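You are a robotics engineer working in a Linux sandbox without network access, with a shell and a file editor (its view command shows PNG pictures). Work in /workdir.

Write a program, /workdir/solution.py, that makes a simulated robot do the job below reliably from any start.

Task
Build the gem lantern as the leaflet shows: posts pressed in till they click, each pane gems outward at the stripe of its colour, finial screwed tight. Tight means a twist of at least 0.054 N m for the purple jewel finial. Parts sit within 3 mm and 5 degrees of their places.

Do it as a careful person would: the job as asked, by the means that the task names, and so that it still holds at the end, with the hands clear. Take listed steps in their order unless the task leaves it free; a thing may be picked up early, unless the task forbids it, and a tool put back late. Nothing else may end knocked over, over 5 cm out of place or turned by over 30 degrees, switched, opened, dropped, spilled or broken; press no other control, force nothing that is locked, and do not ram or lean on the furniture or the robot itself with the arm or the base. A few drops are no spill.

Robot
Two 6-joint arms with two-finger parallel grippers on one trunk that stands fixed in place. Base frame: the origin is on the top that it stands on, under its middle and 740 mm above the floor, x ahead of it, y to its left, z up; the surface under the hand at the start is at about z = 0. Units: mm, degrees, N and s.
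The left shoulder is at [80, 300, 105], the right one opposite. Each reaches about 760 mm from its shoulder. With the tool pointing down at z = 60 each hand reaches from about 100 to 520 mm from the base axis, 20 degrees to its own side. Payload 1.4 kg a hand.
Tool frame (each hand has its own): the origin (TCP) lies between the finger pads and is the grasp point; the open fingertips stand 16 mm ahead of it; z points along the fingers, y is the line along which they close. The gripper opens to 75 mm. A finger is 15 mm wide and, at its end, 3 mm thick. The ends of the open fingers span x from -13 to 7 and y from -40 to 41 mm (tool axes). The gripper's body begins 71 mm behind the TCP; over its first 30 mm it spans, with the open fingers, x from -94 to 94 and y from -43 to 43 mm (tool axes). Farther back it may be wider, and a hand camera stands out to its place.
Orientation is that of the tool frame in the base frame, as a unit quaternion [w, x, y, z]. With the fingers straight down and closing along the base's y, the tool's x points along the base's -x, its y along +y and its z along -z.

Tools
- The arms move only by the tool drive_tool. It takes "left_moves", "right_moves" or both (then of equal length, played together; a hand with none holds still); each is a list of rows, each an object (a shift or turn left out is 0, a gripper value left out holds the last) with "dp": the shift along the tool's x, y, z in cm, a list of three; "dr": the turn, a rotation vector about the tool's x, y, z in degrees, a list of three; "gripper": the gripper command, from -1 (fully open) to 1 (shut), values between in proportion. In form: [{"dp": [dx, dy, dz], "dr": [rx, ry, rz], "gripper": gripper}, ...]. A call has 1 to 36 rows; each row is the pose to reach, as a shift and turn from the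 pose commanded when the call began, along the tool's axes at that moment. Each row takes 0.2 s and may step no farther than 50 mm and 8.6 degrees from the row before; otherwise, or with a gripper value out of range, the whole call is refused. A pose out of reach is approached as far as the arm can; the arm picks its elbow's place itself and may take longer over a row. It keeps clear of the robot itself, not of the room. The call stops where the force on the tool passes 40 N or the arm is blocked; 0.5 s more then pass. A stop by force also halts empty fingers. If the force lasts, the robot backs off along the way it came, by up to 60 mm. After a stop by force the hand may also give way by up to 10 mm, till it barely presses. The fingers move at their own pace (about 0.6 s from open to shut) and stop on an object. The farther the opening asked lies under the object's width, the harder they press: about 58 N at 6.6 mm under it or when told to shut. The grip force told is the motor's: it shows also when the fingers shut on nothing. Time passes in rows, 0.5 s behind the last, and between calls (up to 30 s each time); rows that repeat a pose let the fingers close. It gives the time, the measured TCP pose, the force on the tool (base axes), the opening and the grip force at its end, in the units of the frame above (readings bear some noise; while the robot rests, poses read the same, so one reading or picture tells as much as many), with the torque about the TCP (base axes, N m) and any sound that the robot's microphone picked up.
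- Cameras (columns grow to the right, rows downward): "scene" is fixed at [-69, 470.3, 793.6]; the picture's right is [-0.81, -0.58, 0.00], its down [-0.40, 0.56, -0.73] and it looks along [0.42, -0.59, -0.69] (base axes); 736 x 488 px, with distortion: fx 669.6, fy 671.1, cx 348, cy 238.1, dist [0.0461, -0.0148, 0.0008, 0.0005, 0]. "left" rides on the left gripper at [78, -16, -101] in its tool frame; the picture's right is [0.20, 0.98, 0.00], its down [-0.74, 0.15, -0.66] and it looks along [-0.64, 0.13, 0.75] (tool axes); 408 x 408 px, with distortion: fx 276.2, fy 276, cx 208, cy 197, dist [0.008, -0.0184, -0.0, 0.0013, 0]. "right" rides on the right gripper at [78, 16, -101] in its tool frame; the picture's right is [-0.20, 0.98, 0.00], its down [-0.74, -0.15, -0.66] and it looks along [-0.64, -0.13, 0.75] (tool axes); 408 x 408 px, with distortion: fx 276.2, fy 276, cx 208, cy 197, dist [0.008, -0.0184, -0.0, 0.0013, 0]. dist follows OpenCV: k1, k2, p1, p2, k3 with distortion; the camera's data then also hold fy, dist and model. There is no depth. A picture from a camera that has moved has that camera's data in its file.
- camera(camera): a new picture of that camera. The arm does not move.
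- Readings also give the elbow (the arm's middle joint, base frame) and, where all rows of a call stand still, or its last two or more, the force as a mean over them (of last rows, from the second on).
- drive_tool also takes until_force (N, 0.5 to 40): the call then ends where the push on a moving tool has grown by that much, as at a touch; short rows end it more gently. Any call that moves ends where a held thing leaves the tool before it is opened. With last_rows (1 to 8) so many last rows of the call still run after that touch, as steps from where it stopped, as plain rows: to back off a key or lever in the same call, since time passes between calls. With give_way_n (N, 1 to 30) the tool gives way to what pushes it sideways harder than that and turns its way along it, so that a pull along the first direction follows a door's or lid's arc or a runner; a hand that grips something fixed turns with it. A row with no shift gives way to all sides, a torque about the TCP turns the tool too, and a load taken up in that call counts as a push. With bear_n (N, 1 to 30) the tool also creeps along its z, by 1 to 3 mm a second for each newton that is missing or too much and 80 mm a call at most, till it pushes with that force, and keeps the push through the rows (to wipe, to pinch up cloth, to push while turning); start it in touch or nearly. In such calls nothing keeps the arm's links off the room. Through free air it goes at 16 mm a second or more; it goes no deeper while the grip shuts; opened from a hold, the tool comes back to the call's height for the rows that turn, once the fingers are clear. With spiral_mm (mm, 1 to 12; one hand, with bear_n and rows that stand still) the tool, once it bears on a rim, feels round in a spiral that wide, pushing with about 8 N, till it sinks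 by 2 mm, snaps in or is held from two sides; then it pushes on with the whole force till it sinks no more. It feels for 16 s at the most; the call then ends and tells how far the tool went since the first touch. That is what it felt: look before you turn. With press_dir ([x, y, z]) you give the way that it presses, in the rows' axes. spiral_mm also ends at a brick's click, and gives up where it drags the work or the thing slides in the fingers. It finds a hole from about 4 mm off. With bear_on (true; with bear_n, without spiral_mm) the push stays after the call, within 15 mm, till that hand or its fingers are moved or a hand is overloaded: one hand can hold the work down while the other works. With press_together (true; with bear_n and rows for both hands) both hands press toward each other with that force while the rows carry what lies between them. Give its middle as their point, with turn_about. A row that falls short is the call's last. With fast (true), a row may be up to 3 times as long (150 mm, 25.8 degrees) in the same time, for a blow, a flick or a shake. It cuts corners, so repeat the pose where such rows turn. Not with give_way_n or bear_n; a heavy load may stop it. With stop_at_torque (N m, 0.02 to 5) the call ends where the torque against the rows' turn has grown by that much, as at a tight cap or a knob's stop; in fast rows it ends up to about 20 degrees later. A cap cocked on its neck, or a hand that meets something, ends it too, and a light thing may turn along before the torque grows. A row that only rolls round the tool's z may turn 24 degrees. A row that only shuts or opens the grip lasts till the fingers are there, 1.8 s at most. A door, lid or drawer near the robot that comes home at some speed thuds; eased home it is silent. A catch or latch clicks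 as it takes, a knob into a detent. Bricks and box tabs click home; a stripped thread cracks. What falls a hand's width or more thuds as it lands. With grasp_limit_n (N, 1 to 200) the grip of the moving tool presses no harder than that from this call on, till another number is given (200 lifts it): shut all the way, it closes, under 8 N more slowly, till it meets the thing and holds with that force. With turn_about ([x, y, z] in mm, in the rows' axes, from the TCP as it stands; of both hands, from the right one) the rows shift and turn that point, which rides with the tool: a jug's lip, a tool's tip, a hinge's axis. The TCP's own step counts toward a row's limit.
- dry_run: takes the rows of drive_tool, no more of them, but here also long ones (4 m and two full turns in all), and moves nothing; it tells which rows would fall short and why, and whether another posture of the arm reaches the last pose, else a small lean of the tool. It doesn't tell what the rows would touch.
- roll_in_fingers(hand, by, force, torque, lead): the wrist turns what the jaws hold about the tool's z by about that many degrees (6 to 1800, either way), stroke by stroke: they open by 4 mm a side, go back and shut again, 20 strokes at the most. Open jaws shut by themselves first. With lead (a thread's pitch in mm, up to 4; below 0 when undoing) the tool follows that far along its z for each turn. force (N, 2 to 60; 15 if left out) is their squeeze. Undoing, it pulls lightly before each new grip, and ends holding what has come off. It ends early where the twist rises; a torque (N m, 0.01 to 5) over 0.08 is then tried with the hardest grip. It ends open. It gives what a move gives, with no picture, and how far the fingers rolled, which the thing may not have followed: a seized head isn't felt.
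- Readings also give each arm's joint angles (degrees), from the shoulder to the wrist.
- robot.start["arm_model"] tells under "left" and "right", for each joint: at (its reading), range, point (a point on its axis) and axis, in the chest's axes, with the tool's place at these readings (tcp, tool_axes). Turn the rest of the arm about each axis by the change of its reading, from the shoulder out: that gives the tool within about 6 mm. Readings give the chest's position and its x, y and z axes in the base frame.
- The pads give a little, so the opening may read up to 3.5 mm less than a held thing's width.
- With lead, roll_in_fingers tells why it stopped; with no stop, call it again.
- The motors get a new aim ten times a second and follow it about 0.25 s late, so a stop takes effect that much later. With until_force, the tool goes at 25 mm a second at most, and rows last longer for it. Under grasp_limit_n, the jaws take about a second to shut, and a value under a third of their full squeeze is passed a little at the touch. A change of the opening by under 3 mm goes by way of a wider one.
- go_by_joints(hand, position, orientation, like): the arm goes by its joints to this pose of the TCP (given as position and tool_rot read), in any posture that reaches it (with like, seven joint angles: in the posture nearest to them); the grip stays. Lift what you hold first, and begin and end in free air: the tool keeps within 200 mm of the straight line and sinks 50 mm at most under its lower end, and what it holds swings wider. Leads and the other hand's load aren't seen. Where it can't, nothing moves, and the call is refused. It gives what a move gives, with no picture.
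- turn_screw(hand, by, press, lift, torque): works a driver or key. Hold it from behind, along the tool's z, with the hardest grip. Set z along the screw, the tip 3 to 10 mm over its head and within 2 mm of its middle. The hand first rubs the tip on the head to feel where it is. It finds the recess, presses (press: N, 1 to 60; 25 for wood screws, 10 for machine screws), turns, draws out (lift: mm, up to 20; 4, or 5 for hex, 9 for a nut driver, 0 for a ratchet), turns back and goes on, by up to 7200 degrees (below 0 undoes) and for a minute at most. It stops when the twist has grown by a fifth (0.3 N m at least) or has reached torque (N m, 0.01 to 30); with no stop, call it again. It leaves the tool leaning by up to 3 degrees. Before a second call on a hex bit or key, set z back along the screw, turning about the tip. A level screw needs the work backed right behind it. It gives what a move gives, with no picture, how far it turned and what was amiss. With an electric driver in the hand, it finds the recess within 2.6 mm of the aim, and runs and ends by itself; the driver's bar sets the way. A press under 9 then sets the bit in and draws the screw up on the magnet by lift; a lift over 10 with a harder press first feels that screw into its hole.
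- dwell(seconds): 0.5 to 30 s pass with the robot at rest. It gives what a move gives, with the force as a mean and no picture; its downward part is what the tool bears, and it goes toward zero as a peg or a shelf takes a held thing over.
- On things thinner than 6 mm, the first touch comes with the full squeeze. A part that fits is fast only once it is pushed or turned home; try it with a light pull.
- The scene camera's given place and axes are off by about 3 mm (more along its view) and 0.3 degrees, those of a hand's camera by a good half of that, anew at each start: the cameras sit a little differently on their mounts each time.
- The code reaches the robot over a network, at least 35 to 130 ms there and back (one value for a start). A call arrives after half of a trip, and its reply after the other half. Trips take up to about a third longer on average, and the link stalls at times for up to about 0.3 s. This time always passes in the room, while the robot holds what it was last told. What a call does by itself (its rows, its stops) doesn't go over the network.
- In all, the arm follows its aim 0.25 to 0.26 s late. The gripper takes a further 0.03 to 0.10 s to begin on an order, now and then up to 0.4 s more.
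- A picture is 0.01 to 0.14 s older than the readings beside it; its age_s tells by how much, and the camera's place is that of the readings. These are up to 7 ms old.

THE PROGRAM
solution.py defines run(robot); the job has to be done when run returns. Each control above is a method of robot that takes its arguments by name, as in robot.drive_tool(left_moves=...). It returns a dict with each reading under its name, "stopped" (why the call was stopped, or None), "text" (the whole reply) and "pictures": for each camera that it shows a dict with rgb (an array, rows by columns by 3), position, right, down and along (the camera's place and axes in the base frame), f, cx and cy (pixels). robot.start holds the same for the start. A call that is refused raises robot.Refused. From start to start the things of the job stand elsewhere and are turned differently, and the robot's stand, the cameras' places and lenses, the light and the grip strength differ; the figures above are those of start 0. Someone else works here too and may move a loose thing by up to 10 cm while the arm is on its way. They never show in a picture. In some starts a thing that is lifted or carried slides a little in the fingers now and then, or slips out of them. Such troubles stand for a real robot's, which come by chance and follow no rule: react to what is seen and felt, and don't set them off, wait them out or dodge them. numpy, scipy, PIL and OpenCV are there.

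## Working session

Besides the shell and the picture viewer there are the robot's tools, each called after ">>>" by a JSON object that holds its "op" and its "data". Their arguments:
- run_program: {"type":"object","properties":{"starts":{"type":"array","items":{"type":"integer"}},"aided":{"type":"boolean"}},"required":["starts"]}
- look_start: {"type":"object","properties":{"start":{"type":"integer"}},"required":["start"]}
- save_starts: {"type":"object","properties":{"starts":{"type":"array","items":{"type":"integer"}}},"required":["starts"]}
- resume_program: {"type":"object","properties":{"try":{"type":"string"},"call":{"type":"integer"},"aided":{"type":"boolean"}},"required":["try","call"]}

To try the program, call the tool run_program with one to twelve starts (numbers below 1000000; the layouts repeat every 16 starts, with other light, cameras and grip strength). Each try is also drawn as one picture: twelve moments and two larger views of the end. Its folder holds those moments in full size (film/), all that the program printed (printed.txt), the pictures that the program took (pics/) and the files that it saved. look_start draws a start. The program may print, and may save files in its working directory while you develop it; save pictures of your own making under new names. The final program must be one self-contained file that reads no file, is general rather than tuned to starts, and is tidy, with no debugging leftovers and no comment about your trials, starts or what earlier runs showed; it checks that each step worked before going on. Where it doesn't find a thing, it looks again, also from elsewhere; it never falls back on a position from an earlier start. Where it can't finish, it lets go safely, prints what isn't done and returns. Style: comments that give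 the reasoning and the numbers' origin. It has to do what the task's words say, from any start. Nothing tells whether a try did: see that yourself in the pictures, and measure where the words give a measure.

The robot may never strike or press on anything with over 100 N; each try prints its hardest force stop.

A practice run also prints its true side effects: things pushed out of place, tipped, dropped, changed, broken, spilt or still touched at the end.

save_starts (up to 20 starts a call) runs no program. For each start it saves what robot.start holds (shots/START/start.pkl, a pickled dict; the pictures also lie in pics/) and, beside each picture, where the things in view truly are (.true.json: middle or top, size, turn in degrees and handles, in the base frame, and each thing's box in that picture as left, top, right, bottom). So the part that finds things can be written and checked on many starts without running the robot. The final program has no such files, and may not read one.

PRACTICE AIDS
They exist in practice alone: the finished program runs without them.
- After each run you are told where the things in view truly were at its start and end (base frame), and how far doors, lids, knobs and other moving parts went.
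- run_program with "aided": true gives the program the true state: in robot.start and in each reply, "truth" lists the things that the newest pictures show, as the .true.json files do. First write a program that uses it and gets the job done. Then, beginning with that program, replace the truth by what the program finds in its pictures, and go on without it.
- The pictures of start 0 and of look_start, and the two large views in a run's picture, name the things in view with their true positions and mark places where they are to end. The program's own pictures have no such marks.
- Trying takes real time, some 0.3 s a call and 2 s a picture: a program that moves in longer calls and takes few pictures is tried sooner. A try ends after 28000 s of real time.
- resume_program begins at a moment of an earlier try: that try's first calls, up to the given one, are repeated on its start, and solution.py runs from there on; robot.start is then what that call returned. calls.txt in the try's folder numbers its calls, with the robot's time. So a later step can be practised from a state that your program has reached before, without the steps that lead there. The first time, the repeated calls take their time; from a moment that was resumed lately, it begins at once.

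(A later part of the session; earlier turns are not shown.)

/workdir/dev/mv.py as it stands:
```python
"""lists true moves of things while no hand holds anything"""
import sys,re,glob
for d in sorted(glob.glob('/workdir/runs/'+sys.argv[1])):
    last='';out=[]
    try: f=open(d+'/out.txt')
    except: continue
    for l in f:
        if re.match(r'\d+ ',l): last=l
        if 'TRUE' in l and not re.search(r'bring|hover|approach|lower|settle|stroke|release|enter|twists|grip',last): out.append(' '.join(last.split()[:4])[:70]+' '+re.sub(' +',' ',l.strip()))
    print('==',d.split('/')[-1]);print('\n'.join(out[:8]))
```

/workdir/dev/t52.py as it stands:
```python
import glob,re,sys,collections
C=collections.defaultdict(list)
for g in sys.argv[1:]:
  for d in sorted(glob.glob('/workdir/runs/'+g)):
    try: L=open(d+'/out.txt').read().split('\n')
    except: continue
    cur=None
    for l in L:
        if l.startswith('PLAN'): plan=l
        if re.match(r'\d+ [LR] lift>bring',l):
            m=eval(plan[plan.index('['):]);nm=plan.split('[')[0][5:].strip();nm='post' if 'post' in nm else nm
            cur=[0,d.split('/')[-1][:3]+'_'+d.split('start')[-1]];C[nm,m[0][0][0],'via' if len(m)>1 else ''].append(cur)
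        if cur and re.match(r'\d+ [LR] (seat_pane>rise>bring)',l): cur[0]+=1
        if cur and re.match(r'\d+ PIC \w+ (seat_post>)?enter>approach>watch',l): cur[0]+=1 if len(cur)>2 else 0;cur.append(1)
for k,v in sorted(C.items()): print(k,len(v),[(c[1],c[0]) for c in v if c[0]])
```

>>> {"op": "run_program", "data": {"starts": [128,129,130,131,132,133,134,135,136,137,138,139], "aided": true}}

```text
start 128: the program ran to its end; ended at 1090 s after 553 calls; force stops 0; side effects: none; picture: runs/037_start128/film.png
truly, at the start (base frame, mm): battery candle middle [415.0, -174.0, 38.0], turned 106.0 degrees; blue gem pane middle [403.0, 105.0, 58.0], turned -90.0 degrees; yellow gem pane middle [403.0, -15.0, 58.0], turned -90.0 degrees; green gem pane middle [403.0, -395.0, 58.0], turned -90.0 degrees; red gem pane middle [403.0, -515.0, 58.0], turned -90.0 degrees; black lantern roof middle [219.0, -448.0, 40.0], turned -41.0 degrees; grooved corner post middle [260.0, 110.0, 70.0], turned -90.0 degrees; grooved corner post middle [260.0, 60.0, 70.0], turned -90.0 degrees; grooved corner post middle [260.0, 10.0, 70.0], turned -90.0 degrees; grooved corner post middle [260.0, -40.0, 70.0], turned -90.0 degrees; white washing basket middle [415.0, 340.0, 30.0], turned -90.0 degrees; pink t-shirt middle [314.0, 335.0, 36.0], its own corners (two of the hem, then the upper outer ends) [[307.0, 399.0, 5.0], [294.0, 367.0, 6.0], [333.0, 257.0, 5.0], [282.0, 413.0, 6.0]], the middle of its top edge [346.0, 394.0, 37.0], 20% lying open; black lantern plinth middle [310.0, -205.0, 21.0], turned -90.0 degrees; lantern project board middle [345.0, -205.0, 16.0], turned -90.0 degrees; yellow t-shirt middle [558.0, 335.0, 36.0], its own corners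 (two of the hem, then the upper outer ends) [[551.0, 399.0, 5.0], [538.0, 367.0, 6.0], [577.0, 257.0, 5.0], [526.0, 413.0, 6.0]], the middle of its top edge [590.0, 394.0, 37.0], 20% lying open; gem lantern leaflet middle [636.0, -110.0, 133.0], turned -89.0 degrees
truly, at the end (base frame, mm): blue gem pane middle [355.0, -207.0, 82.0], turned 90.0 degrees; yellow gem pane middle [309.0, -161.0, 82.0], turned 180.0 degrees; red gem pane middle [263.0, -206.0, 82.0], turned -90.0 degrees; black lantern roof middle [309.0, -207.0, 156.0], turned -1.0 degrees; grooved corner post middle [264.0, -161.0, 77.0], turned -1.0 degrees; grooved corner post middle [354.0, -162.0, 77.0], turned -1.0 degrees; grooved corner post middle [264.0, -251.0, 77.0], turned 179.0 degrees; purple jewel finial middle [309.0, -207.0, 195.0], turned -20.0 degrees; pink t-shirt middle [314.0, 335.0, 36.0], its own corners (two of the hem, then the upper outer ends) [[307.0, 399.0, 5.0], [294.0, 367.0, 6.0], [333.0, 257.0, 5.0], [282.0, 413.0, 6.0]], the middle of its top edge [346.0, 394.0, 37.0], 20% lying open; black lantern plinth middle [309.0, -207.0, 21.0], turned -90.0 degrees; white washing basket middle [415.0, 340.0, 30.0], turned -90.0 degrees; lantern project board middle [345.0, -205.0, 16.0], turned -90.0 degrees
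551 The finial bears a twist of 0.20 N m
553 Done: the lantern is built
calls 553 real 1751 cpu 59

start 129: the program ran to its end; ended at 985 s after 499 calls; force stops 0; side effects: none; picture: runs/037_start129/film.png
truly, at the start (base frame, mm): battery candle middle [426.0, -183.0, 38.0], turned 34.0 degrees; blue gem pane middle [403.0, 105.0, 58.0], turned -90.0 degrees; yellow gem pane middle [403.0, -15.0, 58.0], turned -90.0 degrees; green gem pane middle [403.0, -395.0, 58.0], turned -90.0 degrees; red gem pane middle [403.0, -515.0, 58.0], turned -90.0 degrees; black lantern roof middle [164.0, -487.0, 37.0], turned -64.0 degrees; grooved corner post middle [260.0, 110.0, 70.0], turned -90.0 degrees; grooved corner post middle [260.0, 60.0, 70.0], turned -90.0 degrees; grooved corner post middle [260.0, 10.0, 70.0], turned -90.0 degrees; grooved corner post middle [260.0, -40.0, 70.0], turned -90.0 degrees; purple jewel finial middle [307.0, -572.0, 25.0], turned 126.0 degrees; white washing basket middle [415.0, 340.0, 30.0], turned -90.0 degrees; pink t-shirt middle [314.0, 335.0, 36.0], its own corners (two of the hem, then the upper outer ends) [[307.0, 399.0, 5.0], [294.0, 367.0, 6.0], [333.0, 257.0, 5.0], [282.0, 413.0, 6.0]], the middle of its top edge [346.0, 394.0, 37.0], 20% lying open; black lantern plinth middle [310.0, -205.0, 21.0], turned -90.0 degrees; lantern project board middle [345.0, -205.0, 16.0], turned -90.0 degrees; yellow t-shirt middle [558.0, 335.0, 36.0], its own corners (two of the hem, then the upper outer ends) [[551.0, 399.0, 5.0], [538.0, 367.0, 6.0], [577.0, 257.0, 5.0], [526.0, 413.0, 6.0]], the middle of its top edge [590.0, 394.0, 37.0], 20% lying open
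truly, at the end (base frame, mm): blue gem pane middle [355.0, -207.0, 82.0], turned 89.0 degrees; black lantern roof middle [309.0, -206.0, 156.0], turned 88.0 degrees; grooved corner post middle [265.0, -160.0, 77.0], turned 179.0 degrees; grooved corner post middle [263.0, -250.0, 77.0], turned 178.0 degrees; purple jewel finial middle [309.0, -206.0, 195.0], turned 173.0 degrees; pink t-shirt middle [314.0, 335.0, 36.0], its own corners (two of the hem, then the upper outer ends) [[307.0, 399.0, 5.0], [294.0, 367.0, 6.0], [333.0, 257.0, 5.0], [282.0, 413.0, 6.0]], the middle of its top edge [346.0, 394.0, 37.0], 20% lying open; black lantern plinth middle [309.0, -206.0, 21.0], turned -91.0 degrees; white washing basket middle [415.0, 340.0, 30.0], turned -90.0 degrees; lantern project board middle [345.0, -205.0, 16.0], turned -90.0 degrees
354 Lost the finial; looking for it
497 The finial bears a twist of 0.24 N m
499 Done: the lantern is built
calls 499 real 1673 cpu 53

start 130: the program ran to its end; ended at 965 s after 468 calls; force stops 0; side effects: none; picture: runs/037_start130/film.png
truly, at the start (base frame, mm): battery candle middle [421.0, -270.0, 38.0], turned 31.0 degrees; blue gem pane middle [403.0, 105.0, 58.0], turned -90.0 degrees; yellow gem pane middle [403.0, -15.0, 58.0], turned -90.0 degrees; green gem pane middle [403.0, -395.0, 58.0], turned -90.0 degrees; red gem pane middle [403.0, -515.0, 58.0], turned -90.0 degrees; black lantern roof middle [302.0, -390.0, 40.0], turned -81.0 degrees; grooved corner post middle [260.0, 110.0, 70.0], turned -90.0 degrees; grooved corner post middle [260.0, 60.0, 70.0], turned -90.0 degrees; grooved corner post middle [260.0, 10.0, 70.0], turned -90.0 degrees; grooved corner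 post middle [260.0, -40.0, 70.0], turned -90.0 degrees; purple jewel finial middle [301.0, -552.0, 25.0], turned -172.0 degrees; white washing basket middle [415.0, 340.0, 30.0], turned -90.0 degrees; pink t-shirt middle [314.0, 335.0, 36.0], its own corners (two of the hem, then the upper outer ends) [[307.0, 399.0, 5.0], [294.0, 367.0, 6.0], [333.0, 257.0, 5.0], [282.0, 413.0, 6.0]], the middle of its top edge [346.0, 394.0, 37.0], 20% lying open; yellow t-shirt middle [558.0, 335.0, 36.0], its own corners (two of the hem, then the upper outer ends) [[551.0, 399.0, 5.0], [538.0, 367.0, 6.0], [577.0, 257.0, 5.0], [526.0, 413.0, 6.0]], the middle of its top edge [590.0, 394.0, 37.0], 20% lying open; black lantern plinth middle [310.0, -205.0, 21.0], turned -90.0 degrees; lantern project board middle [345.0, -205.0, 16.0], turned -90.0 degrees
truly, at the end (base frame, mm): blue gem pane middle [356.0, -206.0, 82.0], turned 90.0 degrees; yellow gem pane middle [309.0, -160.0, 82.0], turned 180.0 degrees; red gem pane middle [264.0, -206.0, 82.0], turned -90.0 degrees; black lantern roof middle [310.0, -206.0, 156.0], turned -91.0 degrees; grooved corner post middle [265.0, -161.0, 77.0], turned 0.0 degrees; grooved corner post middle [355.0, -161.0, 77.0], turned 0.0 degrees; grooved corner post middle [265.0, -251.0, 77.0], turned -180.0 degrees; purple jewel finial middle [310.0, -206.0, 195.0], turned -24.0 degrees; pink t-shirt middle [314.0, 335.0, 36.0], its own corners (two of the hem, then the upper outer ends) [[307.0, 399.0, 5.0], [294.0, 367.0, 6.0], [333.0, 257.0, 5.0], [282.0, 413.0, 6.0]], the middle of its top edge [346.0, 394.0, 37.0], 20% lying open; black lantern plinth middle [310.0, -206.0, 21.0], turned -90.0 degrees; white washing basket middle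 [415.0, 340.0, 30.0], turned -90.0 degrees; lantern project board middle [345.0, -205.0, 16.0], turned -90.0 degrees
466 The finial bears a twist of 0.18 N m
468 Done: the lantern is built
calls 468 real 1627 cpu 47

start 131: the program ran to its end; ended at 1273 s after 592 calls; force stops 0; side effects: none; picture: runs/037_start131/film.png
truly, at the start (base frame, mm): battery candle middle [198.0, -141.0, 33.0], turned -179.0 degrees; blue gem pane middle [403.0, 205.0, 58.0], turned -90.0 degrees; yellow gem pane middle [403.0, 85.0, 58.0], turned -90.0 degrees; green gem pane middle [403.0, -295.0, 58.0], turned -90.0 degrees; red gem pane middle [403.0, -415.0, 58.0], turned -90.0 degrees; black lantern roof middle [194.0, -317.0, 38.0], turned -13.0 degrees; grooved corner post middle [260.0, 210.0, 70.0], turned -90.0 degrees; grooved corner post middle [260.0, 160.0, 70.0], turned -90.0 degrees; grooved corner post middle [260.0, 110.0, 70.0], turned -90.0 degrees; grooved corner post middle [260.0, 60.0, 70.0], turned -90.0 degrees; purple jewel finial middle [259.0, -582.0, 13.0], turned 2.0 degrees; white washing basket middle [415.0, 440.0, 30.0], turned -90.0 degrees; pink t-shirt middle [314.0, 435.0, 36.0], its own corners (two of the hem, then the upper outer ends) [[307.0, 499.0, 5.0], [294.0, 467.0, 6.0], [333.0, 357.0, 5.0], [282.0, 513.0, 6.0]], the middle of its top edge [346.0, 494.0, 37.0], 20% lying open; yellow t-shirt middle [558.0, 435.0, 36.0], its own corners (two of the hem, then the upper outer ends) [[551.0, 499.0, 5.0], [538.0, 467.0, 6.0], [577.0, 357.0, 5.0], [526.0, 513.0, 6.0]], the middle of its top edge [590.0, 494.0, 37.0], 20% lying open; black lantern plinth middle [310.0, -105.0, 21.0], turned -90.0 degrees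; lantern project board middle [345.0, -105.0, 16.0], turned -90.0 degrees
truly, at the end (base frame, mm): battery candle middle [313.0, -109.0, 54.0], turned -44.0 degrees; blue gem pane middle [359.0, -107.0, 82.0], turned 92.0 degrees; yellow gem pane middle [311.0, -62.0, 82.0], turned -178.0 degrees; red gem pane middle [267.0, -109.0, 82.0], turned -89.0 degrees; black lantern roof middle [313.0, -108.0, 156.0], turned -89.0 degrees; grooved corner post middle [267.0, -64.0, 77.0], turned -180.0 degrees; grooved corner post middle [357.0, -61.0, 77.0], turned -90.0 degrees; grooved corner post middle [269.0, -154.0, 77.0], turned 1.0 degrees; grooved corner post middle [359.0, -151.0, 77.0], turned 1.0 degrees; purple jewel finial middle [313.0, -108.0, 195.0], turned -20.0 degrees; pink t-shirt middle [314.0, 435.0, 36.0], its own corners (two of the hem, then the upper outer ends) [[307.0, 499.0, 5.0], [294.0, 467.0, 6.0], [333.0, 357.0, 5.0], [282.0, 513.0, 6.0]], the middle of its top edge [346.0, 494.0, 37.0], 20% lying open; white washing basket middle [415.0, 440.0, 30.0], turned -90.0 degrees; black lantern plinth middle [313.0, -108.0, 21.0], turned -89.0 degrees
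590 The finial bears a twist of 0.18 N m
592 Done: the lantern is built
calls 592 real 1995 cpu 84

start 132: the program ran to its end; ended at 892 s after 458 calls; force stops 0; side effects: none; picture: runs/037_start132/film.png
truly, at the start (base frame, mm): battery candle middle [334.0, -20.0, 38.0], turned -102.0 degrees; blue gem pane middle [403.0, 405.0, 58.0], turned -90.0 degrees; yellow gem pane middle [403.0, 285.0, 58.0], turned -90.0 degrees; green gem pane middle [403.0, -95.0, 58.0], turned -90.0 degrees; red gem pane middle [403.0, -215.0, 58.0], turned -90.0 degrees; black lantern roof middle [285.0, -150.0, 40.0], turned -90.0 degrees; grooved corner post middle [260.0, 410.0, 70.0], turned -90.0 degrees; grooved corner post middle [260.0, 360.0, 70.0], turned -90.0 degrees; grooved corner post middle [260.0, 310.0, 70.0], turned -90.0 degrees; grooved corner post middle [260.0, 260.0, 70.0], turned -90.0 degrees; purple jewel finial middle [230.0, -269.0, 25.0], turned 161.0 degrees; black lantern plinth middle [310.0, 95.0, 21.0], turned -90.0 degrees; lantern project board middle [345.0, 95.0, 16.0], turned -90.0 degrees; gem lantern leaflet middle [633.0, 200.0, 133.0], turned -97.0 degrees; white washing basket middle [415.0, 640.0, 30.0], turned -90.0 degrees; yellow t-shirt middle [558.0, 635.0, 36.0], its own corners (two of the hem, then the upper outer ends) [[551.0, 699.0, 5.0], [538.0, 667.0, 6.0], [577.0, 557.0, 5.0], [526.0, 713.0, 6.0]], the middle of its top edge [590.0, 694.0, 37.0], 20% lying open
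truly, at the end (base frame, mm): yellow gem pane middle [310.0, 141.0, 82.0], turned -180.0 degrees; red gem pane middle [264.0, 95.0, 82.0], turned -90.0 degrees; black lantern roof middle [310.0, 95.0, 156.0], turned 0.0 degrees; grooved corner post middle [265.0, 140.0, 77.0], turned -89.0 degrees; grooved corner post middle [355.0, 140.0, 77.0], turned -90.0 degrees; grooved corner post middle [265.0, 50.0, 77.0], turned -179.0 degrees; purple jewel finial middle [310.0, 95.0, 195.0], turned -115.0 degrees; black lantern plinth middle [310.0, 95.0, 21.0], turned -90.0 degrees; lantern project board middle [346.0, 95.0, 16.0], turned -90.0 degrees; white washing basket middle [415.0, 640.0, 30.0], turned -90.0 degrees
456 The finial bears a twist of 0.22 N m
458 Done: the lantern is built
calls 458 real 1499 cpu 45

start 133: the program ran to its end; ended at 883 s after 435 calls; force stops 0; side effects: none; picture: runs/037_start133/film.png
truly, at the start (base frame, mm): battery candle middle [300.0, -109.0, 38.0], turned 178.0 degrees; blue gem pane middle [403.0, 355.0, 58.0], turned -90.0 degrees; yellow gem pane middle [403.0, 235.0, 58.0], turned -90.0 degrees; green gem pane middle [403.0, -145.0, 58.0], turned -90.0 degrees; red gem pane middle [403.0, -265.0, 58.0], turned -90.0 degrees; black lantern roof middle [277.0, -227.0, 40.0], turned 93.0 degrees; grooved corner post middle [260.0, 360.0, 70.0], turned -90.0 degrees; grooved corner post middle [260.0, 310.0, 70.0], turned -90.0 degrees; grooved corner post middle [260.0, 260.0, 70.0], turned -90.0 degrees; grooved corner post middle [260.0, 210.0, 70.0], turned -90.0 degrees; purple jewel finial middle [314.0, -338.0, 25.0], turned -116.0 degrees; lantern project board middle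 [345.0, 45.0, 16.0], turned -90.0 degrees; black lantern plinth middle [310.0, 45.0, 21.0], turned -90.0 degrees; white washing basket middle [415.0, 590.0, 30.0], turned -90.0 degrees; pink t-shirt middle [314.0, 585.0, 36.0], its own corners (two of the hem, then the upper outer ends) [[307.0, 649.0, 5.0], [294.0, 617.0, 6.0], [333.0, 507.0, 5.0], [282.0, 663.0, 6.0]], the middle of its top edge [346.0, 644.0, 37.0], 20% lying open; gem lantern leaflet middle [614.0, 45.0, 133.0], turned -86.0 degrees
truly, at the end (base frame, mm): red gem pane middle [264.0, 46.0, 82.0], turned -91.0 degrees; black lantern roof middle [310.0, 46.0, 156.0], turned -1.0 degrees; grooved corner post middle [265.0, 91.0, 77.0], turned 180.0 degrees; grooved corner post middle [265.0, 1.0, 77.0], turned 180.0 degrees; purple jewel finial middle [310.0, 46.0, 195.0], turned 51.0 degrees; pink t-shirt middle [314.0, 585.0, 36.0], its own corners (two of the hem, then the upper outer ends) [[307.0, 649.0, 5.0], [294.0, 617.0, 6.0], [333.0, 507.0, 5.0], [282.0, 663.0, 6.0]], the middle of its top edge [346.0, 644.0, 37.0], 20% lying open; white washing basket middle [415.0, 590.0, 30.0], turned -90.0 degrees
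433 The finial bears a twist of 0.13 N m
435 Done: the lantern is built
calls 435 real 1450 cpu 44

start 134: the program ran to its end; ended at 918 s after 449 calls; force stops 0; side effects: none; picture: runs/037_start134/film.png
truly, at the start (base frame, mm): battery candle middle [406.0, -172.0, 38.0], turned 97.0 degrees; blue gem pane middle [353.0, 455.0, 58.0], turned -90.0 degrees; yellow gem pane middle [353.0, 335.0, 58.0], turned -90.0 degrees; green gem pane middle [353.0, -45.0, 58.0], turned -90.0 degrees; red gem pane middle [353.0, -165.0, 58.0], turned -90.0 degrees; black lantern roof middle [243.0, -51.0, 40.0], turned -107.0 degrees; grooved corner post middle [210.0, 460.0, 70.0], turned -90.0 degrees; grooved corner post middle [210.0, 410.0, 70.0], turned -90.0 degrees; grooved corner post middle [210.0, 360.0, 70.0], turned -90.0 degrees; grooved corner post middle [210.0, 310.0, 70.0], turned -90.0 degrees; purple jewel finial middle [243.0, -247.0, 25.0], turned -46.0 degrees; pink t-shirt middle [264.0, 685.0, 36.0], its own corners (two of the hem, then the upper outer ends) [[257.0, 749.0, 5.0], [244.0, 717.0, 6.0], [283.0, 607.0, 5.0], [232.0, 763.0, 6.0]], the middle of its top edge [296.0, 744.0, 37.0], 20% lying open; white washing basket middle [365.0, 690.0, 30.0], turned -90.0 degrees; yellow t-shirt middle [508.0, 685.0, 36.0], its own corners (two of the hem, then the upper outer ends) [[501.0, 749.0, 5.0], [488.0, 717.0, 6.0], [527.0, 607.0, 5.0], [476.0, 763.0, 6.0]], the middle of its top edge [540.0, 744.0, 37.0], 20% lying open; black lantern plinth middle [260.0, 145.0, 21.0], turned -90.0 degrees; lantern project board middle [295.0, 145.0, 16.0], turned -90.0 degrees
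truly, at the end (base frame, mm): red gem pane middle [214.0, 145.0, 82.0], turned -90.0 degrees; black lantern roof middle [259.0, 145.0, 156.0], turned -91.0 degrees; grooved corner post middle [215.0, 190.0, 77.0], turned -179.0 degrees; grooved corner post middle [215.0, 100.0, 77.0], turned -180.0 degrees; purple jewel finial middle [259.0, 145.0, 195.0], turned 24.0 degrees; black lantern plinth middle [260.0, 145.0, 21.0], turned -90.0 degrees; lantern project board middle [295.0, 145.0, 16.0], turned -90.0 degrees; pink t-shirt middle [264.0, 685.0, 36.0], its own corners (two of the hem, then the upper outer ends) [[257.0, 749.0, 5.0], [244.0, 717.0, 6.0], [283.0, 607.0, 5.0], [232.0, 763.0, 6.0]], the middle of its top edge [296.0, 744.0, 37.0], 20% lying open
317 The left hand finds no clear way
318 The left hand finds no clear way
447 The finial bears a twist of 0.21 N m
449 Done: the lantern is built
calls 449 real 1560 cpu 51

start 135: the program ran to its end; ended at 1216 s after 576 calls; force stops 0; side effects: none; picture: runs/037_start135/film.png
truly, at the start (base frame, mm): battery candle middle [252.0, -677.0, 29.0], turned 60.0 degrees; blue gem pane middle [403.0, 105.0, 58.0], turned -90.0 degrees; yellow gem pane middle [403.0, -15.0, 58.0], turned -90.0 degrees; green gem pane middle [403.0, -395.0, 58.0], turned -90.0 degrees; red gem pane middle [403.0, -515.0, 58.0], turned -90.0 degrees; black lantern roof middle [196.0, -509.0, 38.0], turned -156.0 degrees; grooved corner post middle [260.0, 110.0, 70.0], turned -90.0 degrees; grooved corner post middle [260.0, 60.0, 70.0], turned -90.0 degrees; grooved corner post middle [260.0, 10.0, 70.0], turned -90.0 degrees; grooved corner post middle [260.0, -40.0, 70.0], turned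 -90.0 degrees; white washing basket middle [415.0, 340.0, 30.0], turned -90.0 degrees; pink t-shirt middle [314.0, 335.0, 36.0], its own corners (two of the hem, then the upper outer ends) [[307.0, 399.0, 5.0], [294.0, 367.0, 6.0], [333.0, 257.0, 5.0], [282.0, 413.0, 6.0]], the middle of its top edge [346.0, 394.0, 37.0], 20% lying open; black lantern plinth middle [310.0, -205.0, 21.0], turned -90.0 degrees; lantern project board middle [345.0, -205.0, 16.0], turned -90.0 degrees; yellow t-shirt middle [558.0, 335.0, 36.0], its own corners (two of the hem, then the upper outer ends) [[551.0, 399.0, 5.0], [538.0, 367.0, 6.0], [577.0, 257.0, 5.0], [526.0, 413.0, 6.0]], the middle of its top edge [590.0, 394.0, 37.0], 20% lying open; gem lantern leaflet middle [658.0, -141.0, 133.0], turned -89.0 degrees
truly, at the end (base frame, mm): blue gem pane middle [356.0, -206.0, 82.0], turned 89.0 degrees; yellow gem pane middle [310.0, -159.0, 82.0], turned 179.0 degrees; red gem pane middle [264.0, -204.0, 82.0], turned -90.0 degrees; black lantern roof middle [310.0, -205.0, 156.0], turned -1.0 degrees; grooved corner post middle [265.0, -160.0, 77.0], turned -179.0 degrees; grooved corner post middle [355.0, -160.0, 77.0], turned -180.0 degrees; grooved corner post middle [265.0, -250.0, 77.0], turned -179.0 degrees; purple jewel finial middle [310.0, -205.0, 195.0], turned 127.0 degrees; pink t-shirt middle [314.0, 335.0, 36.0], its own corners (two of the hem, then the upper outer ends) [[307.0, 399.0, 5.0], [294.0, 367.0, 6.0], [333.0, 257.0, 5.0], [282.0, 413.0, 6.0]], the middle of its top edge [346.0, 394.0, 37.0], 20% lying open; white washing basket middle [415.0, 340.0, 30.0], turned -90.0 degrees; black lantern plinth middle [310.0, -205.0, 21.0], turned -90.0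 degrees; lantern project board middle [345.0, -205.0, 16.0], turned -90.0 degrees; yellow t-shirt middle [558.0, 335.0, 36.0], its own corners (two of the hem, then the upper outer ends) [[551.0, 399.0, 5.0], [538.0, 367.0, 6.0], [577.0, 257.0, 5.0], [526.0, 413.0, 6.0]], the middle of its top edge [590.0, 394.0, 37.0], 20% lying open
574 The finial bears a twist of 0.15 N m
576 Done: the lantern is built
calls 576 real 1858 cpu 89

start 136: the program ran to its end; ended at 943 s after 473 calls; force stops 0; side effects: none; picture: runs/037_start136/film.png
truly, at the start (base frame, mm): battery candle middle [417.0, -162.0, 38.0], turned -175.0 degrees; blue gem pane middle [403.0, 105.0, 58.0], turned -90.0 degrees; yellow gem pane middle [403.0, -15.0, 58.0], turned -90.0 degrees; green gem pane middle [403.0, -395.0, 58.0], turned -90.0 degrees; red gem pane middle [403.0, -515.0, 58.0], turned -90.0 degrees; black lantern roof middle [189.0, -377.0, 38.0], turned 100.0 degrees; grooved corner post middle [260.0, 110.0, 70.0], turned -90.0 degrees; grooved corner post middle [260.0, 60.0, 70.0], turned -90.0 degrees; grooved corner post middle [260.0, 10.0, 70.0], turned -90.0 degrees; grooved corner post middle [260.0, -40.0, 70.0], turned -90.0 degrees; purple jewel finial middle [189.0, -584.0, 16.0], turned -33.0 degrees; white washing basket middle [415.0, 340.0, 30.0], turned -90.0 degrees; pink t-shirt middle [314.0, 335.0, 36.0], its own corners (two of the hem, then the upper outer ends) [[307.0, 399.0, 5.0], [294.0, 367.0, 6.0], [333.0, 257.0, 5.0], [282.0, 413.0, 6.0]], the middle of its top edge [346.0, 394.0, 37.0], 20% lying open; black lantern plinth middle [310.0, -205.0, 21.0], turned -90.0 degrees; lantern project board middle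 [345.0, -205.0, 16.0], turned -90.0 degrees; yellow t-shirt middle [558.0, 335.0, 36.0], its own corners (two of the hem, then the upper outer ends) [[551.0, 399.0, 5.0], [538.0, 367.0, 6.0], [577.0, 257.0, 5.0], [526.0, 413.0, 6.0]], the middle of its top edge [590.0, 394.0, 37.0], 20% lying open
truly, at the end (base frame, mm): blue gem pane middle [356.0, -205.0, 82.0], turned 90.0 degrees; yellow gem pane middle [310.0, -159.0, 82.0], turned -180.0 degrees; red gem pane middle [264.0, -205.0, 82.0], turned -90.0 degrees; black lantern roof middle [310.0, -205.0, 156.0], turned 180.0 degrees; grooved corner post middle [265.0, -160.0, 77.0], turned 0.0 degrees; grooved corner post middle [354.0, -160.0, 77.0], turned -179.0 degrees; grooved corner post middle [265.0, -250.0, 77.0], turned 179.0 degrees; purple jewel finial middle [310.0, -205.0, 195.0], turned 7.0 degrees; pink t-shirt middle [314.0, 335.0, 36.0], its own corners (two of the hem, then the upper outer ends) [[307.0, 399.0, 5.0], [294.0, 367.0, 6.0], [333.0, 257.0, 5.0], [282.0, 413.0, 6.0]], the middle of its top edge [346.0, 394.0, 37.0], 20% lying open; white washing basket middle [415.0, 340.0, 30.0], turned -90.0 degrees; black lantern plinth middle [310.0, -205.0, 21.0], turned -90.0 degrees; lantern project board middle [345.0, -205.0, 16.0], turned -90.0 degrees; yellow t-shirt middle [558.0, 335.0, 36.0], its own corners (two of the hem, then the upper outer ends) [[551.0, 399.0, 5.0], [538.0, 367.0, 6.0], [577.0, 257.0, 5.0], [526.0, 413.0, 6.0]], the middle of its top edge [590.0, 394.0, 37.0], 20% lying open
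471 The finial bears a twist of 0.15 N m
473 Done: the lantern is built
calls 473 real 1597 cpu 51

start 137: the program ran to its end; ended at 1011 s after 526 calls; force stops 0; side effects: none; picture: runs/037_start137/film.png
truly, at the start (base frame, mm): battery candle middle [468.0, -86.0, 38.0], turned 178.0 degrees; blue gem pane middle [403.0, 105.0, 58.0], turned -90.0 degrees; yellow gem pane middle [403.0, -15.0, 58.0], turned -90.0 degrees; green gem pane middle [403.0, -395.0, 58.0], turned -90.0 degrees; red gem pane middle [403.0, -515.0, 58.0], turned -90.0 degrees; black lantern roof middle [233.0, -427.0, 40.0], turned 45.0 degrees; grooved corner post middle [260.0, 110.0, 70.0], turned -90.0 degrees; grooved corner post middle [260.0, 60.0, 70.0], turned -90.0 degrees; grooved corner post middle [260.0, 10.0, 70.0], turned -90.0 degrees; grooved corner post middle [260.0, -40.0, 70.0], turned -90.0 degrees; purple jewel finial middle [297.0, -644.0, 16.0], turned 155.0 degrees; white washing basket middle [415.0, 340.0, 30.0], turned -90.0 degrees; pink t-shirt middle [314.0, 335.0, 36.0], its own corners (two of the hem, then the upper outer ends) [[307.0, 399.0, 5.0], [294.0, 367.0, 6.0], [333.0, 257.0, 5.0], [282.0, 413.0, 6.0]], the middle of its top edge [346.0, 394.0, 37.0], 20% lying open; black lantern plinth middle [310.0, -205.0, 21.0], turned -90.0 degrees; lantern project board middle [345.0, -205.0, 16.0], turned -90.0 degrees; yellow t-shirt middle [558.0, 335.0, 36.0], its own corners (two of the hem, then the upper outer ends) [[551.0, 399.0, 5.0], [538.0, 367.0, 6.0], [577.0, 257.0, 5.0], [526.0, 413.0, 6.0]], the middle of its top edge [590.0, 394.0, 37.0], 20% lying open
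truly, at the end (base frame, mm): blue gem pane middle [356.0, -205.0, 82.0], turned 90.0 degrees; yellow gem pane middle [310.0, -159.0, 82.0], turned 179.0 degrees; red gem pane middle [264.0, -204.0, 82.0], turned -90.0 degrees; black lantern roof middle [310.0, -205.0, 156.0], turned 89.0 degrees; grooved corner post middle [265.0, -160.0, 77.0], turned 180.0 degrees; grooved corner post middle [355.0, -160.0, 77.0], turned -180.0 degrees; grooved corner post middle [265.0, -250.0, 77.0], turned -180.0 degrees; purple jewel finial middle [310.0, -205.0, 195.0], turned -85.0 degrees; pink t-shirt middle [314.0, 335.0, 36.0], its own corners (two of the hem, then the upper outer ends) [[307.0, 399.0, 5.0], [294.0, 367.0, 6.0], [333.0, 257.0, 5.0], [282.0, 413.0, 6.0]], the middle of its top edge [346.0, 394.0, 37.0], 20% lying open; black lantern plinth middle [310.0, -205.0, 21.0], turned -90.0 degrees; white washing basket middle [415.0, 340.0, 30.0], turned -90.0 degrees; lantern project board middle [345.0, -205.0, 16.0], turned -90.0 degrees
524 The finial bears a twist of 0.21 N m
526 Done: the lantern is built
calls 526 real 1695 cpu 51

start 138: the program ran to its end; ended at 996 s after 492 calls; force stops 0; side effects: none; picture: runs/037_start138/film.png
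truly, at the start (base frame, mm): battery candle middle [438.0, -303.0, 38.0], turned 157.0 degrees; blue gem pane middle [403.0, 105.0, 58.0], turned -90.0 degrees; yellow gem pane middle [403.0, -15.0, 58.0], turned -90.0 degrees; green gem pane middle [403.0, -395.0, 58.0], turned -90.0 degrees; red gem pane middle [403.0, -515.0, 58.0], turned -90.0 degrees; black lantern roof middle [198.0, -379.0, 38.0], turned -163.0 degrees; grooved corner post middle [260.0, 110.0, 70.0], turned -90.0 degrees; grooved corner post middle [260.0, 60.0, 70.0], turned -90.0 degrees; grooved corner post middle [260.0, 10.0, 70.0], turned -90.0 degrees; grooved corner post middle [260.0, -40.0, 70.0], turned -90.0 degrees; purple jewel finial middle [292.0, -683.0, 13.0], turned -7.0 degrees; white washing basket middle [415.0, 340.0, 30.0], turned -90.0 degrees; pink t-shirt middle [314.0, 335.0, 36.0], its own corners (two of the hem, then the upper outer ends) [[307.0, 399.0, 5.0], [294.0, 367.0, 6.0], [333.0, 257.0, 5.0], [282.0, 413.0, 6.0]], the middle of its top edge [346.0, 394.0, 37.0], 20% lying open; black lantern plinth middle [310.0, -205.0, 21.0], turned -90.0 degrees; lantern project board middle [345.0, -205.0, 16.0], turned -90.0 degrees; yellow t-shirt middle [558.0, 335.0, 36.0], its own corners (two of the hem, then the upper outer ends) [[551.0, 399.0, 5.0], [538.0, 367.0, 6.0], [577.0, 257.0, 5.0], [526.0, 413.0, 6.0]], the middle of its top edge [590.0, 394.0, 37.0], 20% lying open
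truly, at the end (base frame, mm): blue gem pane middle [356.0, -206.0, 82.0], turned 90.0 degrees; yellow gem pane middle [310.0, -159.0, 82.0], turned 179.0 degrees; red gem pane middle [264.0, -204.0, 82.0], turned -91.0 degrees; black lantern roof middle [310.0, -205.0, 156.0], turned 179.0 degrees; grooved corner post middle [265.0, -160.0, 77.0], turned 179.0 degrees; grooved corner post middle [355.0, -160.0, 77.0], turned 180.0 degrees; grooved corner post middle [264.0, -250.0, 77.0], turned 179.0 degrees; purple jewel finial middle [310.0, -205.0, 195.0], turned -85.0 degrees; pink t-shirt middle [314.0, 335.0, 36.0], its own corners (two of the hem, then the upper outer ends) [[307.0, 399.0, 5.0], [294.0, 367.0, 6.0], [333.0, 257.0, 5.0], [282.0, 413.0, 6.0]], the middle of its top edge [346.0, 394.0, 37.0], 20% lying open; white washing basket middle [415.0, 340.0, 30.0], turned -90.0 degrees; black lantern plinth middle [310.0, -205.0, 21.0], turned -90.0 degrees; lantern project board middle [345.0, -205.0, 16.0], turned -90.0 degrees; yellow t-shirt middle [558.0, 335.0, 36.0], its own corners (two of the hem, then the upper outer ends) [[551.0, 399.0, 5.0], [538.0, 367.0, 6.0], [577.0, 257.0, 5.0], [526.0, 413.0, 6.0]], the middle of its top edge [590.0, 394.0, 37.0], 20% lying open
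490 The finial bears a twist of 0.20 N m
492 Done: the lantern is built
calls 492 real 1679 cpu 65

start 139: the program ran to its end; ended at 1072 s after 499 calls; force stops 0; side effects: none; picture: runs/037_start139/film.png
truly, at the start (base frame, mm): battery candle middle [169.0, -528.0, 19.0], turned 93.0 degrees; blue gem pane middle [403.0, 105.0, 58.0], turned -90.0 degrees; yellow gem pane middle [403.0, -15.0, 58.0], turned -90.0 degrees; green gem pane middle [403.0, -395.0, 58.0], turned -90.0 degrees; red gem pane middle [403.0, -515.0, 58.0], turned -90.0 degrees; black lantern roof middle [499.0, -504.0, 38.0], turned 162.0 degrees; grooved corner post middle [260.0, 110.0, 70.0], turned -90.0 degrees; grooved corner post middle [260.0, 60.0, 70.0], turned -90.0 degrees; grooved corner post middle [260.0, 10.0, 70.0], turned -90.0 degrees; grooved corner post middle [260.0, -40.0, 70.0], turned -90.0 degrees; purple jewel finial middle [293.0, -595.0, 25.0], turned -132.0 degrees; white washing basket middle [415.0, 340.0, 30.0], turned -90.0 degrees; pink t-shirt middle [314.0, 335.0, 36.0], its own corners (two of the hem, then the upper outer ends) [[307.0, 399.0, 5.0], [294.0, 367.0, 6.0], [333.0, 257.0, 5.0], [282.0, 413.0, 6.0]], the middle of its top edge [346.0, 394.0, 37.0], 20% lying open; black lantern plinth middle [310.0, -205.0, 21.0], turned -90.0 degrees; lantern project board middle [345.0, -205.0, 16.0], turned -90.0 degrees; yellow t-shirt middle [558.0, 335.0, 36.0], its own corners (two of the hem, then the upper outer ends) [[551.0, 399.0, 5.0], [538.0, 367.0, 6.0], [577.0, 257.0, 5.0], [526.0, 413.0, 6.0]], the middle of its top edge [590.0, 394.0, 37.0], 20% lying open
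truly, at the end (base frame, mm): blue gem pane middle [356.0, -206.0, 82.0], turned 90.0 degrees; yellow gem pane middle [310.0, -159.0, 82.0], turned 180.0 degrees; red gem pane middle [264.0, -205.0, 82.0], turned -90.0 degrees; black lantern roof middle [310.0, -205.0, 156.0], turned 179.0 degrees; grooved corner post middle [265.0, -160.0, 77.0], turned -1.0 degrees; grooved corner post middle [355.0, -160.0, 77.0], turned 0.0 degrees; grooved corner post middle [265.0, -250.0, 77.0], turned 180.0 degrees; purple jewel finial middle [310.0, -205.0, 195.0], turned -66.0 degrees; pink t-shirt middle [314.0, 335.0, 36.0], its own corners (two of the hem, then the upper outer ends) [[307.0, 399.0, 5.0], [294.0, 367.0, 6.0], [333.0, 257.0, 5.0], [282.0, 413.0, 6.0]], the middle of its top edge [346.0, 394.0, 37.0], 20% lying open; black lantern plinth middle [310.0, -205.0, 21.0], turned -90.0 degrees; white washing basket middle [415.0, 340.0, 30.0], turned -90.0 degrees; lantern project board middle [345.0, -205.0, 16.0], turned -90.0 degrees; yellow t-shirt middle [558.0, 335.0, 36.0], its own corners (two of the hem, then the upper outer ends) [[551.0, 399.0, 5.0], [538.0, 367.0, 6.0], [577.0, 257.0, 5.0], [526.0, 413.0, 6.0]], the middle of its top edge [590.0, 394.0, 37.0], 20% lying open
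497 The finial bears a twist of 0.20 N m
499 Done: the lantern is built
calls 499 real 1712 cpu 77
```

```bash
cd /workdir && python dev/ck.py '037*' 2>&1 | tail -30; python dev/mv.py '037*' 2>&1 | tail -30; python dev/t52.py '037*' 2>&1 | tail -30
```

```text
37_start128 11 worst shift (1.1, 'battery candle') yaw 1.0 tilt 1
37_start129 11 worst shift (1.5, 'battery candle') yaw 1.0 tilt 0
37_start130 11 worst shift (1.2, 'green gem pane') yaw 1.0 tilt 1
37_start131 11 worst shift (1.4, 'green gem pane') yaw 1.0 tilt 0
37_start132 11 worst shift (1.3, 'green gem pane') yaw 1.0 tilt 1
37_start133 11 worst shift (1.0, 'blue gem pane') yaw 1.0 tilt 1
37_start134 11 worst shift (426.2, 'purple jewel finial') yaw 1.0 tilt 1
37_start135 11 worst shift (1.1, 'battery candle') yaw 1.0 tilt 0
37_start136 11 worst shift (1.1, 'battery candle') yaw 1.0 tilt 1
37_start137 11 worst shift (1.1, 'battery candle') yaw 1.0 tilt 0
37_start138 11 worst shift (1.1, 'battery candle') yaw 1.0 tilt 0
37_start139 11 worst shift (1.1, 'battery candle') yaw 1.0 tilt 0
== 037_start128

== 037_start129

== 037_start130

== 037_start131

== 037_start132

== 037_start133

== 037_start134

== 037_start135

== 037_start136

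== 037_start137

== 037_start138

== 037_start139

('blue pane', 'l', '') 3 []
('blue pane', 'l', 'via') 9 [('037_128', 1)]
('blue pane', 'r', '') 9 [('037_135', 2)]
('candle', 'l', '') 1 [('037_132', 1)]
('candle', 'r', '') 11 []
('finial', 'l', '') 3 []
('finial', 'r', '') 11 []
('finial', 'r', 'via') 2 []
('green pane', 'l', '') 2 []
('green pane', 'r', '') 10 []
('post', 'l', '') 14 [('037_132', 1)]
('post', 'r', '') 34 [('037_131', 7)]
('red pane', 'r', '') 12 [('037_128', 1), ('037_133', 1), ('037_137', 2)]
('roof', 'l', '') 2 []
('roof', 'r', '') 10 []
('yellow pane', 'l', '') 4 [('037_132', 1)]
('yellow pane', 'l', 'via') 1 [('037_131', 2)]
('yellow pane', 'r', '') 8 []
```

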